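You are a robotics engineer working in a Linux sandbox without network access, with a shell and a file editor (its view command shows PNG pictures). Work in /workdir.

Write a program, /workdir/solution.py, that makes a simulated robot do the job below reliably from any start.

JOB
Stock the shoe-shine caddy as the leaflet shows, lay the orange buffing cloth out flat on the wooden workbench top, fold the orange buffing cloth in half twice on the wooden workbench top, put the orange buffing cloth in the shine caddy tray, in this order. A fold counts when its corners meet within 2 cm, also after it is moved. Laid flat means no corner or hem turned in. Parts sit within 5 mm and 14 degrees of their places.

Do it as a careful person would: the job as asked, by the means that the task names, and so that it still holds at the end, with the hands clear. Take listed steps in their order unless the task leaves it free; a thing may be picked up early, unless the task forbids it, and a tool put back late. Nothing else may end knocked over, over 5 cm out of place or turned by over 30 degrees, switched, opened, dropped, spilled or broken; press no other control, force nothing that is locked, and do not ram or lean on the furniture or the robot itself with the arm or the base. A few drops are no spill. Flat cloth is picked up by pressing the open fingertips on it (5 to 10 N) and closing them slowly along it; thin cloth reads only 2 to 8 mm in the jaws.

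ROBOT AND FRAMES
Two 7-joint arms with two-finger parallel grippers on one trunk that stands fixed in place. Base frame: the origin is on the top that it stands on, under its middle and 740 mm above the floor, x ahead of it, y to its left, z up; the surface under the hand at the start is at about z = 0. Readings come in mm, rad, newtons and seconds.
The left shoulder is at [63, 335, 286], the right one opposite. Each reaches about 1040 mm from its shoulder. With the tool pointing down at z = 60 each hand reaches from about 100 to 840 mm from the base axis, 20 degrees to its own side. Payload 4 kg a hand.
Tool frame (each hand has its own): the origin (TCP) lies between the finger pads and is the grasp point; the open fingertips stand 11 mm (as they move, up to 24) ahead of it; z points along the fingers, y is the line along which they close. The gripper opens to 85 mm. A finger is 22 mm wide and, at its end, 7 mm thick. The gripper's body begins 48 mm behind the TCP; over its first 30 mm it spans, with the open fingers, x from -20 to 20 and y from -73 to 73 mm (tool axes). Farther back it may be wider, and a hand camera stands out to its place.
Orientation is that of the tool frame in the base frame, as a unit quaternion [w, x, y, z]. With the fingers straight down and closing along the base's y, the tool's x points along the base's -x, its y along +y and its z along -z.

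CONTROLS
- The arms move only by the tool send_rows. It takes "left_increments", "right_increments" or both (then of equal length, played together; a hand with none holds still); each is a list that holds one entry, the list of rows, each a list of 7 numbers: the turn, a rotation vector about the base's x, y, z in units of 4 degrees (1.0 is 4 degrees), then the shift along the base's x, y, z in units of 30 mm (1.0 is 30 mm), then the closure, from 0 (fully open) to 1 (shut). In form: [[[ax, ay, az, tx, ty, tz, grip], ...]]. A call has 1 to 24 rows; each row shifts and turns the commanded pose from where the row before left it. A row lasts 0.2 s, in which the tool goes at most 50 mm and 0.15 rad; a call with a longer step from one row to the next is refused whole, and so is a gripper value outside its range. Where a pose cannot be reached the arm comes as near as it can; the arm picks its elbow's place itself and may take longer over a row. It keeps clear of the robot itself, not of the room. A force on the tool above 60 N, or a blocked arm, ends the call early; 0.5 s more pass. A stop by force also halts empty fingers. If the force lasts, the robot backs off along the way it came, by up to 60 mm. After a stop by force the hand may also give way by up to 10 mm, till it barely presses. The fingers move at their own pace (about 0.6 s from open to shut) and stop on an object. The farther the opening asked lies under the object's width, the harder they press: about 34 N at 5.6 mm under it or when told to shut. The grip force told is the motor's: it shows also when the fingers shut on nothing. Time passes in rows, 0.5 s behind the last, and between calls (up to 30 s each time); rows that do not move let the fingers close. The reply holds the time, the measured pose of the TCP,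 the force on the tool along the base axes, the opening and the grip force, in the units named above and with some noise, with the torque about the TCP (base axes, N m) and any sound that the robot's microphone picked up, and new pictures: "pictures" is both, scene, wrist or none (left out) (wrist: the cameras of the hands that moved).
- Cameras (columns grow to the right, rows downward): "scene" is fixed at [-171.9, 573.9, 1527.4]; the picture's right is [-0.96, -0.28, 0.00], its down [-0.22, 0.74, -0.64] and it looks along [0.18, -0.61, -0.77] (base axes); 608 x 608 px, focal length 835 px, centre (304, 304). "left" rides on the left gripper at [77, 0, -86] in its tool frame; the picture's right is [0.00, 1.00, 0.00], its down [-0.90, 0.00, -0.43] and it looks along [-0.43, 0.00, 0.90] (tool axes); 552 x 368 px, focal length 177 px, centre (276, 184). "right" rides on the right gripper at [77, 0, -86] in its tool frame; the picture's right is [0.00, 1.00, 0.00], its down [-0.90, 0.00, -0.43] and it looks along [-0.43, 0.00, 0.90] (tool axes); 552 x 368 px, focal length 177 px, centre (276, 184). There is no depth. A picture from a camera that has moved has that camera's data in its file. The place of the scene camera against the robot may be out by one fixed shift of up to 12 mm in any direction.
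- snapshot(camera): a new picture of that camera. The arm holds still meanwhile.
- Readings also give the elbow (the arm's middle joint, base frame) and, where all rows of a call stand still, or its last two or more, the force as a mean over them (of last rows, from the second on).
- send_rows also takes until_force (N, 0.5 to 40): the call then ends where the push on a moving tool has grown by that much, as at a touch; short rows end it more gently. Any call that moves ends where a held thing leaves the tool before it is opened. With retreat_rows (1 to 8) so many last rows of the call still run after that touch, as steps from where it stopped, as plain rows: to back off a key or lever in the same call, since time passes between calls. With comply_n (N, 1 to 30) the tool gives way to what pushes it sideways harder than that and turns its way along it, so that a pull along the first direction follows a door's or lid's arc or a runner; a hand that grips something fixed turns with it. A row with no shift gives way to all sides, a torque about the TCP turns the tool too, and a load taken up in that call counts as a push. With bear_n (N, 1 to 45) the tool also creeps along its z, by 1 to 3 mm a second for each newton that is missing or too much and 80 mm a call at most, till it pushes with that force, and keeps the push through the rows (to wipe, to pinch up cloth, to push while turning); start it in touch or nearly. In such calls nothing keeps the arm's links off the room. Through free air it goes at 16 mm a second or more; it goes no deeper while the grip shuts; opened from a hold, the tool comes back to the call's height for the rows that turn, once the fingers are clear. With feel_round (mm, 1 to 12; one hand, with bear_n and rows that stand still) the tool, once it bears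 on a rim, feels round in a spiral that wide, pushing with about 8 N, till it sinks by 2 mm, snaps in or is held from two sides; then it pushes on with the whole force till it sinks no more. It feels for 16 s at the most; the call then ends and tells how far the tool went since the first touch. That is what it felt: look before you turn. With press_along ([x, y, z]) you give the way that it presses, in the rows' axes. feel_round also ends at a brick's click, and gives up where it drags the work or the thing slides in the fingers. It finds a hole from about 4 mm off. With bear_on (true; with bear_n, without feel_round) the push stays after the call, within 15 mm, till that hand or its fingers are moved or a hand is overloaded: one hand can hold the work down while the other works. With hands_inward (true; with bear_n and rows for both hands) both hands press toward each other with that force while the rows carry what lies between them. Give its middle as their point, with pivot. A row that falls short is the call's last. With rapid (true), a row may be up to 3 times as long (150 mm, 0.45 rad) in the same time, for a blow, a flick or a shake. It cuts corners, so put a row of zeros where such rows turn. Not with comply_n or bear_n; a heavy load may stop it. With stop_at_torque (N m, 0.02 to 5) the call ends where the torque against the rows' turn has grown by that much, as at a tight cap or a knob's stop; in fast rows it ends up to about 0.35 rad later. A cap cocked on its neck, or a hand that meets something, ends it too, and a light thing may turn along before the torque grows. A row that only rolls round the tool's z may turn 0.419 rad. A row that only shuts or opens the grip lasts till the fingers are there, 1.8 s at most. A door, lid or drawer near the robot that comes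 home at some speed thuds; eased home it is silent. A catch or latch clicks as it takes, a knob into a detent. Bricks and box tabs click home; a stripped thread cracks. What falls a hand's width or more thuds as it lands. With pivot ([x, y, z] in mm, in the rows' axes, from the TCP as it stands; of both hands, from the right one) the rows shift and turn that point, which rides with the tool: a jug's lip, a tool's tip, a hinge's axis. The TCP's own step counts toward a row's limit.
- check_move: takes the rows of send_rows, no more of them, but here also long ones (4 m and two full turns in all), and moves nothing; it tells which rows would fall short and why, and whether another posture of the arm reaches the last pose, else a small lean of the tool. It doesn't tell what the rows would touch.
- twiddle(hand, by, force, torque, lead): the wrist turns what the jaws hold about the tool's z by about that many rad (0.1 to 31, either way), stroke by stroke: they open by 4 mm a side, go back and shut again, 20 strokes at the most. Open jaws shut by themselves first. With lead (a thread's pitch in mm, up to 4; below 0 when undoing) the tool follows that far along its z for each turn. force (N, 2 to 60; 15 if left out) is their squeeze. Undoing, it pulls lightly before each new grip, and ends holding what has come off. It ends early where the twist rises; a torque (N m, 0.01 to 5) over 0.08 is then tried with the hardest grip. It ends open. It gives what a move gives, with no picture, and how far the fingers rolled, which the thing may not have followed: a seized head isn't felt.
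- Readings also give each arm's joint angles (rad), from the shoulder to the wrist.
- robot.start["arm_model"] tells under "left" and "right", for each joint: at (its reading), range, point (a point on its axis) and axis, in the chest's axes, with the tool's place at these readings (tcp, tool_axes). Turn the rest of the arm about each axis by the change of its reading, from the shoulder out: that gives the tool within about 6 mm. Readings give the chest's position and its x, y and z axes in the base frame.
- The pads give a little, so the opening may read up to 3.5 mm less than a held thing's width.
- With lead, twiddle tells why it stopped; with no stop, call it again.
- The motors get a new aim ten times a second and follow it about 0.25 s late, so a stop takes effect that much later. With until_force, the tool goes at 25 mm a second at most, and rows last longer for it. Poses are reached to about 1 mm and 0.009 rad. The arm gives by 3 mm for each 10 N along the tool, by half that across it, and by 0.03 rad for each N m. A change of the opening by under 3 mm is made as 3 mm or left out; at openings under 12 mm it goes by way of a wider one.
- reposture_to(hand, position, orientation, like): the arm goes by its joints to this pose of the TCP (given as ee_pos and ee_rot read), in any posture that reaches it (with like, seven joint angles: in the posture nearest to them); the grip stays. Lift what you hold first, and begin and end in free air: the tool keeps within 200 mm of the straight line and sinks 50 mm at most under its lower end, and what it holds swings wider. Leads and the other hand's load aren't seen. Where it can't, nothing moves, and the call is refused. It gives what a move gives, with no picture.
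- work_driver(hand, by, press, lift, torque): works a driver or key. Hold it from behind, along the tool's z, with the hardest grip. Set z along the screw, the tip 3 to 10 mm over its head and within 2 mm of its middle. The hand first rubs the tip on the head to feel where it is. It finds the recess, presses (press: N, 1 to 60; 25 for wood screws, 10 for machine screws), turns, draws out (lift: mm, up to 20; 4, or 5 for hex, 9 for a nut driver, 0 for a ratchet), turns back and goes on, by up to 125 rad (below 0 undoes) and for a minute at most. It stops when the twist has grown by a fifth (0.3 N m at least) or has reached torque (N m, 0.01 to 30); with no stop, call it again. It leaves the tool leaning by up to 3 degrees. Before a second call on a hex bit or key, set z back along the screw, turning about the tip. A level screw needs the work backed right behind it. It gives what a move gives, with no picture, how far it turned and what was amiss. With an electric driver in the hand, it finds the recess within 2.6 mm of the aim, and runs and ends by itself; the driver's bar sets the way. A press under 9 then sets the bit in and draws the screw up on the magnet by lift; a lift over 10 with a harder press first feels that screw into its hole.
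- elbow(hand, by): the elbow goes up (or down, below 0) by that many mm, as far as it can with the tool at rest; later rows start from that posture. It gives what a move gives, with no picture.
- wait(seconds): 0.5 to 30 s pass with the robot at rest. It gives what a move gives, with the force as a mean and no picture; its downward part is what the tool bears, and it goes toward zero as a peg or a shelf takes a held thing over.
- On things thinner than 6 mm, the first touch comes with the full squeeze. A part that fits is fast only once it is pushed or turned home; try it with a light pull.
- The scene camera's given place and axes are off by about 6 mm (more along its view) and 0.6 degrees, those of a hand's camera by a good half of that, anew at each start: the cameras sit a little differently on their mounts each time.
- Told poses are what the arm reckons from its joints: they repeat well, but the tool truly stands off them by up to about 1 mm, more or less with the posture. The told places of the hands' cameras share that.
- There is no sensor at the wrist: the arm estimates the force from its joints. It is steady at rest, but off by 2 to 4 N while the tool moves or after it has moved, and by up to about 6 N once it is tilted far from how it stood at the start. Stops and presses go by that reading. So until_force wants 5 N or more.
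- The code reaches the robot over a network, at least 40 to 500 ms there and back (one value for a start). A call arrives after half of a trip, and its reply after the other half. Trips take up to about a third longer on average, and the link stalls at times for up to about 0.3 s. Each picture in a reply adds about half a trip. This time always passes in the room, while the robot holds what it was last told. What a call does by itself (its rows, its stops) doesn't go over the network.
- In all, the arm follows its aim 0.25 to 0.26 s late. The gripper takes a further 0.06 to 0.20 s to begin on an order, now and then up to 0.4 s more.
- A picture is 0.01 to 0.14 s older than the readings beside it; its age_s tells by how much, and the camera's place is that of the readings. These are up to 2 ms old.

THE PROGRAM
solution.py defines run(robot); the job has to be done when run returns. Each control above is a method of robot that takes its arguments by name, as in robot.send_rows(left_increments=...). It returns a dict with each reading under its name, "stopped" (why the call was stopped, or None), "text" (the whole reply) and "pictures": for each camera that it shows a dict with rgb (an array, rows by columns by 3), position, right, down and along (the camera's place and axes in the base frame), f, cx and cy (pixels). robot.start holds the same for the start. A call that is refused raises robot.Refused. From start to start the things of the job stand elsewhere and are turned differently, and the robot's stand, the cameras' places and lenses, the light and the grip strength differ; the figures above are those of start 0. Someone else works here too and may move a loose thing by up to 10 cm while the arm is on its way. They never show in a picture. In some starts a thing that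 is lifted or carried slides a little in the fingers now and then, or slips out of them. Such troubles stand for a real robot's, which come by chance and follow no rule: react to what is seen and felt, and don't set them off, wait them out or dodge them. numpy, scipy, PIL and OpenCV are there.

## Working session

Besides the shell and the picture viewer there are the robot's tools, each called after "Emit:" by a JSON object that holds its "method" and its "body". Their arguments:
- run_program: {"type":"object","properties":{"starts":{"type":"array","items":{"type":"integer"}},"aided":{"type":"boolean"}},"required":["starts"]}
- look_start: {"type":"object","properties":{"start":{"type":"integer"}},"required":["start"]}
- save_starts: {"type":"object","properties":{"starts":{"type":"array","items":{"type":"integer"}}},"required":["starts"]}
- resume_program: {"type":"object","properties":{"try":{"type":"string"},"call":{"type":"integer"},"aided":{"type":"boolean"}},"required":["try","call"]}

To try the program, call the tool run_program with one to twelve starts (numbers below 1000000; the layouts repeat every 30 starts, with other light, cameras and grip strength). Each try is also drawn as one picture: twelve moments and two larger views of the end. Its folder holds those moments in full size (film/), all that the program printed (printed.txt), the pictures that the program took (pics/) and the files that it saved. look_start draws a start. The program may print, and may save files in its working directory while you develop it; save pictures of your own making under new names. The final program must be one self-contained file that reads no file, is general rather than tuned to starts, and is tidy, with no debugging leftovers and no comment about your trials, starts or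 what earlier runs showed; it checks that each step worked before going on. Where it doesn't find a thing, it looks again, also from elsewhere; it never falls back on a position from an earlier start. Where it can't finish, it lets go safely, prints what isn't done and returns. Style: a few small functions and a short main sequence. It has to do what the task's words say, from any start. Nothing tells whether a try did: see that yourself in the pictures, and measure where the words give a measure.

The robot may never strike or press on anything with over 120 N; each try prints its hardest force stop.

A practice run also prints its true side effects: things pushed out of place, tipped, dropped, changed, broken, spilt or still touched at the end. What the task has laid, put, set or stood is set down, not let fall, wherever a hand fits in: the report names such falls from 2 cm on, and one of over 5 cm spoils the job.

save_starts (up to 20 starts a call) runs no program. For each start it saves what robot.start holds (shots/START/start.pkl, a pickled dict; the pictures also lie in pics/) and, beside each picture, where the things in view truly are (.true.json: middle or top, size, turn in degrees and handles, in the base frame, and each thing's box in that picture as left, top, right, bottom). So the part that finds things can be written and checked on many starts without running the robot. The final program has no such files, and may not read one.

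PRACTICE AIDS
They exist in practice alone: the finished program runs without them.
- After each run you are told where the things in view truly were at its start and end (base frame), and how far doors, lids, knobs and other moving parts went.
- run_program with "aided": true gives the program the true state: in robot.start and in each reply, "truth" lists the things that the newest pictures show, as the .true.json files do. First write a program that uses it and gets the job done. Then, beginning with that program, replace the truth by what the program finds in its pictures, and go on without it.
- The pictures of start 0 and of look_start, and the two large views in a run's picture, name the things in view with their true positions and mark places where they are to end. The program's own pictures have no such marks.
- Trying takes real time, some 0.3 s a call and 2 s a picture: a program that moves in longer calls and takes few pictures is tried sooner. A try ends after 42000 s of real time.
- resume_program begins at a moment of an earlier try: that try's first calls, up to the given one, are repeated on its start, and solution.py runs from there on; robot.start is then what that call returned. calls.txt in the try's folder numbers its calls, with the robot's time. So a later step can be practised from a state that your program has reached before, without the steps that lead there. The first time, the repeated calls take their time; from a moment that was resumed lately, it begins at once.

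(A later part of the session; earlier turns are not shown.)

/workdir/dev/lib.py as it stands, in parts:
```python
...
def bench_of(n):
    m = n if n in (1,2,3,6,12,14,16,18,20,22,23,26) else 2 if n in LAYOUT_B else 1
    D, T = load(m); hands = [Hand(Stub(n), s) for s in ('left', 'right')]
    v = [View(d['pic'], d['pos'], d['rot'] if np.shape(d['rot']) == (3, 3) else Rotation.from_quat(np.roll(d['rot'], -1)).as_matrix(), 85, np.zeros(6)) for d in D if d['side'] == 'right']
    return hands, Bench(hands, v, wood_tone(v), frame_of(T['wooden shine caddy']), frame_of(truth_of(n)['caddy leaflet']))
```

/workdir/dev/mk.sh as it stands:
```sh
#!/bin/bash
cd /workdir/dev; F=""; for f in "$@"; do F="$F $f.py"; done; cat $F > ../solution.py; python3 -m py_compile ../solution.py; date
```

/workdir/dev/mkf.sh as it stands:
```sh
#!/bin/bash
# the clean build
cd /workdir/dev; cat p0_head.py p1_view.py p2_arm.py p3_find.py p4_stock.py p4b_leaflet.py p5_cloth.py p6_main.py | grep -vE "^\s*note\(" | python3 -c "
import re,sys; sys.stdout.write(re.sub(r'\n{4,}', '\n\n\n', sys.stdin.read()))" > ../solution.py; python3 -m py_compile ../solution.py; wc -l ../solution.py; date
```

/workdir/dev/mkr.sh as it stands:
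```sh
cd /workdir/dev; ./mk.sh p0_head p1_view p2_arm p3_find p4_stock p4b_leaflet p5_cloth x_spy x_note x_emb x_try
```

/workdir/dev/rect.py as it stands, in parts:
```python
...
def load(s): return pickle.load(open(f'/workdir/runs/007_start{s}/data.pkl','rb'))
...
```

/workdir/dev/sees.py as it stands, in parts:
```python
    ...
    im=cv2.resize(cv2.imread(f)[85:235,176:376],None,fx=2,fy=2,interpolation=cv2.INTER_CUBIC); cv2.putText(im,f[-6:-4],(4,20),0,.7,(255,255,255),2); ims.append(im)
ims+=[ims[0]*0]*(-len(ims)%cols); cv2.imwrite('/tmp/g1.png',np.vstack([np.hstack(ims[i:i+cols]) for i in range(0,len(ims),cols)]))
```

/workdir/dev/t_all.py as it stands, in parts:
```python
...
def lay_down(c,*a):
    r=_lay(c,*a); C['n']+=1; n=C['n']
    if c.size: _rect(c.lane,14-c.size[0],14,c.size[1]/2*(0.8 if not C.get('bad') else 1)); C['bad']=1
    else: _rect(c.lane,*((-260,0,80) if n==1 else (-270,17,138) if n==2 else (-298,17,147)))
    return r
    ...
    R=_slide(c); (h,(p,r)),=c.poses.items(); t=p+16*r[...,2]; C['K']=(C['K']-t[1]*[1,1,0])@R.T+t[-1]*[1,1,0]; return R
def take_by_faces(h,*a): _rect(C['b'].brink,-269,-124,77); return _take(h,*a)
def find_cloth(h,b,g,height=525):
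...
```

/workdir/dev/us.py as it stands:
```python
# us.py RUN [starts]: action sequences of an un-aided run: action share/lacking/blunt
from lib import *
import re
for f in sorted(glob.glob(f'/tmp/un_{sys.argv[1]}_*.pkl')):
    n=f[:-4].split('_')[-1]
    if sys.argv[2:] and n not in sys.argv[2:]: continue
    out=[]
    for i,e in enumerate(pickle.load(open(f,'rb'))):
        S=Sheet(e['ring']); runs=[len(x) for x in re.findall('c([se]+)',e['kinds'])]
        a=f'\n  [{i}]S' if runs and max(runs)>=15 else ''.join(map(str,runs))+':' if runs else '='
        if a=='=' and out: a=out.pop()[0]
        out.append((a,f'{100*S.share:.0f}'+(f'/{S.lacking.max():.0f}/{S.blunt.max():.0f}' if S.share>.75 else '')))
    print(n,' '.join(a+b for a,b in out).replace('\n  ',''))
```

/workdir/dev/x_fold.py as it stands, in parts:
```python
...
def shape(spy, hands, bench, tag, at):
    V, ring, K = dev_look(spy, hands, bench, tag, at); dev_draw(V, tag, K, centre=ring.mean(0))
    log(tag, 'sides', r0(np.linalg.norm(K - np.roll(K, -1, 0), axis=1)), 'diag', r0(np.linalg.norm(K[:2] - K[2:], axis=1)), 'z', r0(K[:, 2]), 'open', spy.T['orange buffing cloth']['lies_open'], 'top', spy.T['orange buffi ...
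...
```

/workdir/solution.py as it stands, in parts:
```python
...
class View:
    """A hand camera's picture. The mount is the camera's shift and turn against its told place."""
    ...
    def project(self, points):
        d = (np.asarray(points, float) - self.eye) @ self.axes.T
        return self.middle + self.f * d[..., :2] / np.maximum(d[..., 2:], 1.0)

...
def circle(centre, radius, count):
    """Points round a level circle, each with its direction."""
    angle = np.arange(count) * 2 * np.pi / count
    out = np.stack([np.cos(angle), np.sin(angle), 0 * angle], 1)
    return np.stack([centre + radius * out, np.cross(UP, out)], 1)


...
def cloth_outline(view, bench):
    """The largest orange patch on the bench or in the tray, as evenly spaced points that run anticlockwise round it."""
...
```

```bash
cd /workdir/dev; sed -i "s/def take_by_faces(h,\*a): _rect(C\['b'\].brink,-269,-124,77)/def take_by_faces(h,*a): _rect(C['b'].brink,25-C['s'][1],25-C['s'][1]\/2,C['s'][0]\/2)/; s/; C\['bad'\]=1/; C['bad']=1; C['s']=c.size/" t_all.py; bash mkr.sh
```

```text
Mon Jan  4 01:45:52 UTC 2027
```

Emit:
{"method": "resume_program", "body": {"try": "060_start63", "call": 919, "aided": true}}

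```text
start 63: the program ran to its end; ended at 3499 s after 530 calls; force stops 0; side effects: none; picture: runs/066_start63/film.png
truly, at the start (base frame, mm): black polish tin middle [13.0, -775.0, 21.0], turned -149.0 degrees; tan polish tin middle [138.0, -784.0, 19.0], turned -27.0 degrees; leather cream bottle middle [117.0, -712.0, 48.0], turned -90.0 degrees; polish dauber middle [232.0, -752.0, 55.0], turned 76.0 degrees; orange buffing cloth middle [254.0, -198.0, 18.0], its own corners [[209.0, -168.0, 1.0], [153.0, -216.0, 11.0], [315.0, -169.0, 1.0], [297.0, -103.0, 2.0]], 22% lying open; wooden workbench top top [340.0, -340.0, 0.0], turned -90.0 degrees; shine caddy tray top [181.0, -535.0, 18.0], turned -90.0 degrees; caddy leaflet middle [442.0, -398.0, 133.0], turned -90.0 degrees; wooden shine caddy middle [145.0, -535.0, 28.0], turned -90.0 degrees; blue work t-shirt middle [482.0, 143.0, 44.0], its own corners (two of the hem, then the upper outer ends) [[388.0, 135.0, 4.0], [492.0, 162.0, 2.0], [401.0, 14.0, 12.0], [413.0, 202.0, 1.0]], the middle of its top edge [592.0, 111.0, 4.0], 12% lying open; shining board middle [145.0, -590.0, 6.0], turned -90.0 degrees
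truly, at the end (base frame, mm): black polish tin middle [34.0, -460.0, 30.0], turned -37.0 degrees; tan polish tin middle [35.0, -526.0, 30.0], turned 25.0 degrees; leather cream bottle middle [34.0, -579.0, 54.0], turned -90.0 degrees; polish dauber middle [36.0, -622.0, 61.0], turned 35.0 degrees; orange buffing cloth middle [484.0, -214.0, 2.0], its own corners [[336.0, -363.0, 7.0], [625.0, -374.0, 4.0], [627.0, -75.0, 19.0], [358.0, -66.0, 1.0]], 98% lying open; wooden workbench top top [340.0, -340.0, 0.0], turned -90.0 degrees; shine caddy tray top [181.0, -535.0, 18.0], turned -90.0 degrees; blue work t-shirt middle [482.0, 142.0, 44.0], its own corners (two of the hem, then the upper outer ends) [[388.0, 135.0, 4.0], [492.0, 162.0, 2.0], [408.0, 3.0, 9.0], [413.0, 202.0, 1.0]], the middle of its top edge [592.0, 111.0, 4.0], 12% lying open
```

```bash
cd /workdir/runs/066_start63; cat log.txt | sed 's/, /,/g' | cut -c1-150; cat ../../dev/grid.py | head -5
```

```text
brink [-370.0,-204.3,0.0] [1.0]
1 F t2202 share 0.80 | open 0.8 top 29 [158,266,215,293] 
  wipe r 1 [57,3,8] [9,2,29] gap 60.8
  wipe r 0 [49,47,22] [-50,-2,18] gap 50.4
  wipe r 3 [60,34,11] [59,35,11] gap 49.6
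2 w t2273 share 0.80 sides [264,287,230,309] blunt [22,2,5,11] rag 17 | open 0.82 top 29 [262,283,212,288] [18,29,1,11]
  tip 2277 1 true 29 in 40 beyond,slope [8.8,1.5] est 11
  tip 2281 2 true 1 in 9 beyond,slope [-4.0,1.5] est 0
  carry t2302 rl lane [-327,169] -90 m 119 gaps [1.7,3.1]
  ! 2307.9 right hand short: row 1
3 s t2358 share 0.88 sides [319,290,263,285] blunt [14,21,7,21] rag 18 | open 0.88 top 27 [268,283,217,286] [5,20,1,15]
  wipe l 2 [18,-1,1] [14,-3,1] gap 50.4
  wipe r 1 [39,-15,20] [28,-13,28] gap 49.6
  wipe r 3 [58,-33,15] [-16,-25,18] gap 50.1
4 w t2420 share 0.89 sides [293,275,280,308] blunt [17,3,16,7] rag 14 | open 0.89 top 28 [276,290,223,290] [6,28,1,18]
  tip 2424 1 true 28 in 29 beyond,slope [3.4,1.5] est 6
  tip 2431 3 true 18 in 54 beyond,slope [1.9,1.4] est 5
  carry t2459 lr lane [-327,429] 90 m 126 gaps [2.0,2.8]
5 s t2494 share 0.79 | open 0.79 top 31 [264,261,200,262] 
  wipe r 1 [37,-10,28] [28,-5,28] gap 50.1
  wipe r 0 [21,-7,1] [16,-7,1] gap 50.4
  wipe r 3 [47,-35,12] [-24,-37,12] gap 49.6
  wipe l 2 [44,34,1] [44,34,1] gap 49.6
6 w t2574 share 0.79 | open 0.79 top 28 [277,228,211,277] 
  tip 2578 1 true 28 in 27 beyond,slope [4.0,1.4] est 6
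  tip 2585 3 true 12 in 40 beyond,slope [-2.7,1.5] est 1
  tip 2589 2 true 1 in 32 beyond,slope [1.4,1.5] est 4
  carry t2618 lr lane [-327,429] 90 m 111 gaps [2.8,2.8]
  ! 2625.8 left hand short: row 1
7 F t2653 share 0.81 sides [283,244,281,296] blunt [9,11,1,6] rag 8 | open 0.82 top 24 [262,284,268,193] [12,11,17,1]
  wipe r 3 [24,6,1] [-25,0,1] gap 49.6
  wipe r 0 [58,64,6] [30,65,4] gap 50.4
  wipe r 1 [78,36,11] [78,36,10] gap 50.1
8 w t2736 share 0.84 sides [287,257,290,286] blunt [6,8,5,4] rag 7 | open 0.84 top 19 [259,283,272,205] [4,10,17,1]
9 t t2738 share 0.84 sides [287,258,289,285] blunt [6,9,5,4] rag 7 | open 0.84 top 19 [259,283,272,205] [4,10,17,1]
10 t t2782 share 0.84 sides [291,256,288,285] blunt [3,5,5,3] rag 5 | open 0.85 top 19 [259,288,288,208] [3,10,13,1]
  carry t2809 rl lane [-327,169] -90 m 271 gaps [2.5,2.8]
  ! 2816.8 right hand short: row 1
11 s t2858 share 0.91 sides [290,276,296,308] blunt [12,8,5,19] rag 20 | open 0.92 top 24 [276,269,275,270] [10,1,17,1]
  wipe l 2 [25,3,17] [17,3,15] gap 50.4
  wipe r 3 [29,-5,1] [-28,5,1] gap 50.4
  wipe r 1 [83,9,1] [84,9,1] gap 50.1
12 w t2943 share 0.96 sides [291,308,294,307] blunt [2,15,3,19] rag 14 | open 0.97 top 15 [276,280,276,285] [9,1,15,1]
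  tip 2947 3 true 1 in 28 beyond,slope [1.4,1.5] est 4
  tip 2954 1 true 1 in 31 beyond,slope [1.6,1.4] est 4
  ! 2979.8 stopped in row 2 (left hand): the held thing left the tool; the commanded pose is now the measured one
  carry t2980 rl lane [-327,169] -90 m 235 gaps [2.5,0.0]
13 sx t2994 share 0.93 sides [277,311,293,296] blunt [3,13,6,11] rag 10 | open 0.93 top 16 [284,293,273,291] [8,1,16,1]
  carry t3017 lr lane [-262,412] 60 m 228 gaps [2.8,2.8]
  ! 3025.0 left hand short: row 1
  ! 3025.9 right hand short: row 1
14 s t3078 share 0.90 sides [299,285,286,290] blunt [13,2,7,7] rag 9 | open 0.91 top 19 [280,284,274,283] [6,8,8,1]
  wipe l 3 [33,6,1] [29,7,1] gap 50.4
  wipe r 0 [24,-2,7] [15,-3,5] gap 50.4
  wipe r 1 [16,3,7] [2,14,5] gap 50.4
15 w t3172 share 0.96 sides [304,292,305,291] blunt [11,1,3,6] rag 8 | open 0.96 top 10 [287,306,275,295] [5,5,8,1]
  tip 3176 3 true 1 in 22 beyond,slope [-3.5,1.5] est 0
16 t t3220 share 0.96 sides [312,290,304,291] blunt [14,1,4,6] rag 10 | open 0.97 top 10 [286,305,274,299] [5,6,8,1]
17 t t3254 share 0.97 sides [307,290,313,291] blunt [12,3,3,3] rag 8 | open 0.98 top 10 [288,310,275,298] [6,6,10,1]
  wipe l 3 [30,9,1] [29,8,1] gap 50.4
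18 w t3296 share 0.97 sides [310,290,312,292] blunt [13,2,3,3] rag 9 | open 0.98 top 10 [288,310,276,298] [6,6,10,1]
  tip 3300 3 true 1 in 21 beyond,slope [-1.6,1.5] est 2
  carry t3329 lr lane [-327,429] 90 m 225 gaps [3.1,2.5]
  ! 3337.1 left hand short: row 1
19 s t3372 share 0.94 sides [307,280,312,285] blunt [11,6,11,13] rag 8 | open 0.94 top 21 [281,284,262,294] [9,10,21,1]
  wipe l 3 [28,9,1] [26,8,1] gap 50.4
  wipe r 1 [24,-8,9] [-23,-2,4] gap 50.1
  wipe r 2 [26,43,19] [25,42,19] gap 50.4
20 w t3437 share 0.97 sides [304,295,316,290] blunt [12,4,7,9] rag 8 | open 0.97 top 19 [288,303,271,295] [10,4,19,1]
  tip 3443 3 true 1 in 18 beyond,slope [-2.4,1.4] est 1
21 t t3469 share 0.98 sides [292,312,292,312] blunt [4,8,9,12] rag 8 | open 0.99 top 19 [289,299,271,299] [7,4,19,1]
  wipe l 3 [29,6,1] [31,6,1] gap 49.6
22 w t3494 share 0.98 sides [293,312,291,311] blunt [4,7,9,12] rag 8 | open 0.98 top 19 [289,299,270,298] [7,4,19,1]
ion.py",line 450,in travel
    return move(*goals)
  File "solution.py",line 371,in move
    return send(paths,{hand: [hand.opening] * len(path) for hand,path in paths.items()},**options)
  File "solution.py",line 345,in send
    reply = hands[0].robot.send_rows(**rows_for(part,opening),**options)
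  File "solution.py",line 1912,in call
    if s.t > LIMIT[0]: raise RuntimeError('dev time limit')
                       ^^^^^^^^^^^^^^^^^^^^^^^^^^^^^^^^^^^^
RuntimeError: dev time limit

import sys,glob,cv2,numpy as np
# grid.py RUN scale cols starts...
run,k,cols=sys.argv[1],float(sys.argv[2]),int(sys.argv[3]); rows=[]
for s in sys.argv[4:]:
    ims=[cv2.imread(f) for f in sorted(glob.glob(f'runs/{run}_start{s}/top_*.png'))]
```

```bash
cd /workdir/dev; python3 - <<'E'
from lib import *
D,mount,wood,cad=pickle.load(open('/workdir/runs/066_start63/data.pkl','rb')); hands,b=bench_of(3); b.wood=wood; ims=[]
for e in D:
    if e['tag']!='tip': continue
    v=View(*e['views'][0],mount); ring=cloth_outline(v,b); im=cv2.resize(v.picture['rgb'][240:325,221:331,::-1],None,fx=3,fy=3,interpolation=cv2.INTER_CUBIC)
    P=lambda X:((v.project(X)+.5-[221,240])*3).round().astype(int)
    for p in P(ring)[::3]: cv2.circle(im,tuple(p.tolist()),0,(0,255,0),-1)
    K=e['K']; j=np.linalg.norm(K-e['corner'],axis=1).argmin(); cv2.circle(im,tuple(P(K[j]).tolist()),2,(255,0,0),-1); cv2.circle(im,tuple(P(e['corner']).tolist()),2,(255,255,255),-1)
    cv2.putText(im,f"{e['t']:.0f} c{j} z{K[j,2]:.0f}",(4,16),0,.5,(255,255,255),1); ims.append(im)
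ims=ims[:12]; ims+=[ims[0]*0]*(-len(ims)%6); A=np.vstack([np.hstack(ims[i:i+6]) for i in range(0,len(ims),6)])
T=[cv2.imread(f)[8:255,8:255] for f in sorted(glob.glob('/workdir/runs/066_start63/top_*.png'))]; T+=[T[0]*0]*(-len(T)%8); B=np.vstack([np.hstack(T[i:i+8]) for i in range(0,len(T),8)])
cv2.imwrite('/tmp/g1.png',np.vstack([A[:,:B.shape[1]],B]))
E
```

```text
(no output)
```

View /tmp/g1.png

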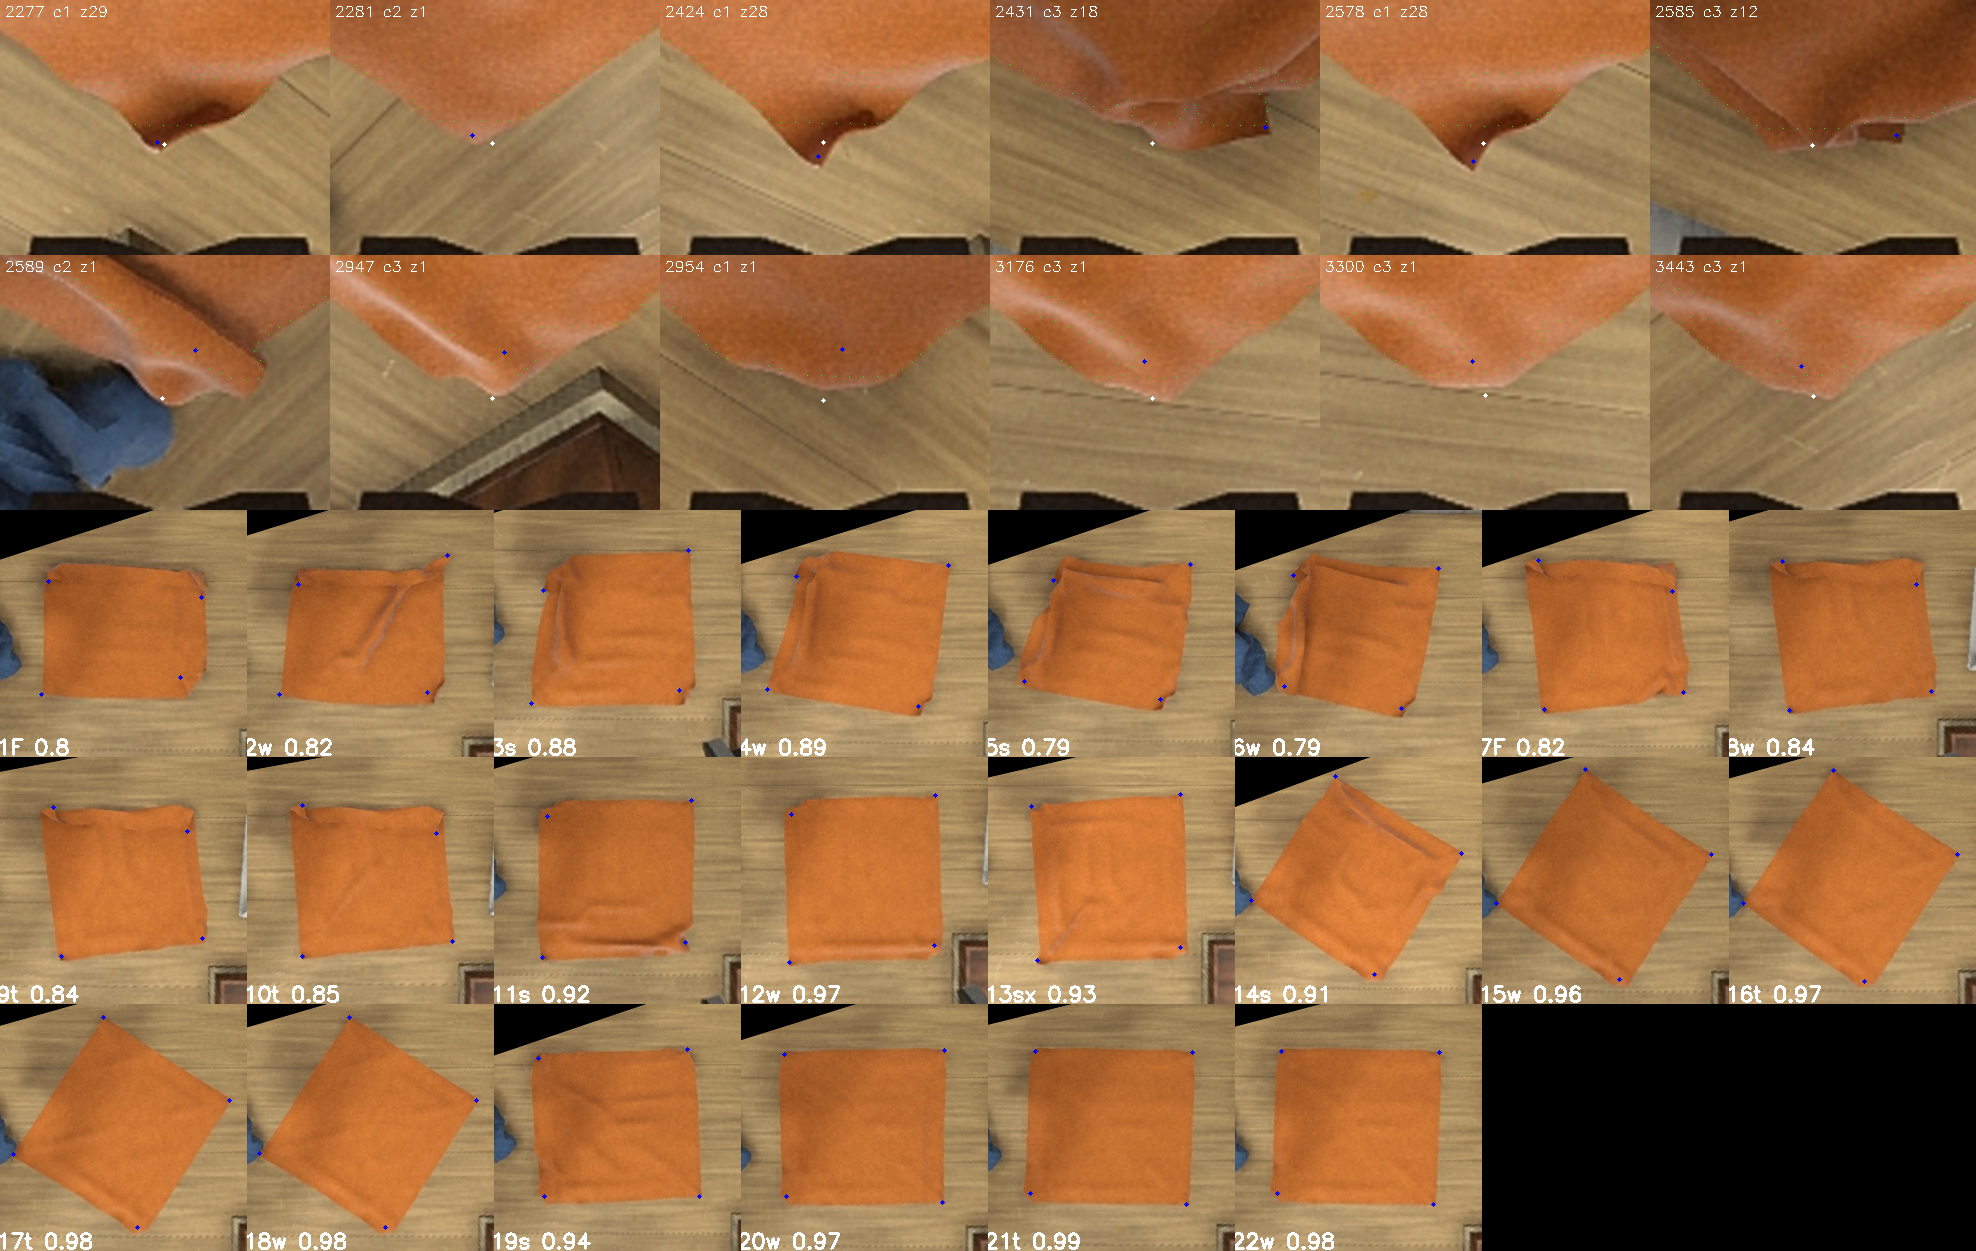

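```bash
cd /workdir/dev; python3 us.py 060 72 | sed 's/.*\[73\]/[73]/'; python3 us.py 060 69 | sed 's/.*\[57\]/[57]/' | cut -c1-900; python3 uz.py /tmp/g0.png 12 060:72:75:122; python3 -c "
import cv2; im=cv2.imread('/tmp/g0.png'); import numpy as np
im=np.vstack([im[r*200+40:r*200+200] for r in range(4)]); im=np.hstack([im[:,c*200:c*200+160] for c in range(12)]); cv2.imwrite('/tmp/g1.png',im)"
```

```text
[73]S92/39/13 77:94/21/10 7:96/12/12 7:98/5/12 7:100/5/10 7:99/6/11 7:100/3/11 7:100/2/11 7:99/4/11 7:100/2/11 [83]S89/42/20 777:92/36/19 7:93/37/19 [86]S88/33/16 777:89/39/15 7:90/33/16 7:90/32/15 7:86/41/19 777:88/37/17 7:88/36/17 [93]S95/14/19 777:97/9/17 7:97/7/17 [96]S82/50/19 77:84/49/17 7:84/49/17 7:83/59/6 77:85/53/7 7:87/38/6 7:89/28/7 7:94/16/8 7:97/7/8 7:96/14/6 7:95/15/10 7:96/11/8 7:98/4/11 7:100/4/13 7:99/5/12 7:100/3/12 7:100/4/12 7:98/9/10 7:99/5/9 7:94/23/14 7777:96/13/12 7:97/7/10 7:96/9/11 7:98/8/9 7:99/6/12 7:96/11/9
69 =20 [1]S38 [2]S58 10:34 [5]S34 [7]S49 [8]S41 [9]S79/98/10 [10]S81/70/11 77:84/69/8 7:84/74/8 [13]S82/59/15 77:83/58/18 [15]S80/58/19 7777:87/46/17 7:86/45/17 [18]S70 [20]S78/79/29 [21]S75/87/25 [23]S80/62/30 777:83/53/26 7:83/51/24 [26]S80/59/30 777:84/49/27 7:83/50/28 [29]S77/46/25 777:81/55/27 7:83/47/27 7:83/48/28 [33]S79/52/33 7777:81/54/28 777:82/51/29 777:81/51/31 7:76/61/24 777:81/46/30 7:80/46/29 [40]S73 [41]S77/52/26 777:84/53/27 77:83/49/29 [44]S81/44/27 777:83/45/29 7:83/49/27 [47]S72 777:22 [49]S38 [50]S48 [52]S79/93/20 [53]S83/51/21 777:89/59/22 77:89/32/19 7:82/51/32 7777:86/42/28 777:91/26/24 777:91/27/24 7:85/42/31 7777:93/17/25 77:94/15/24 7:93/13/27 7:87/38/31 777:94/12/28 7:94/12/28 14:62 [69]S75 [70]S86/41/33 7777:89/31/24 777:93/22/22 777:95/12/17 7:96/7/17 7:89/31/19 777:90/26/19 7:86/39/20 777:93/13/16 7:95/9/18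 7:95/8/15 7:88/30/19 77:89/24/16 [84]S82/32/14 777
```

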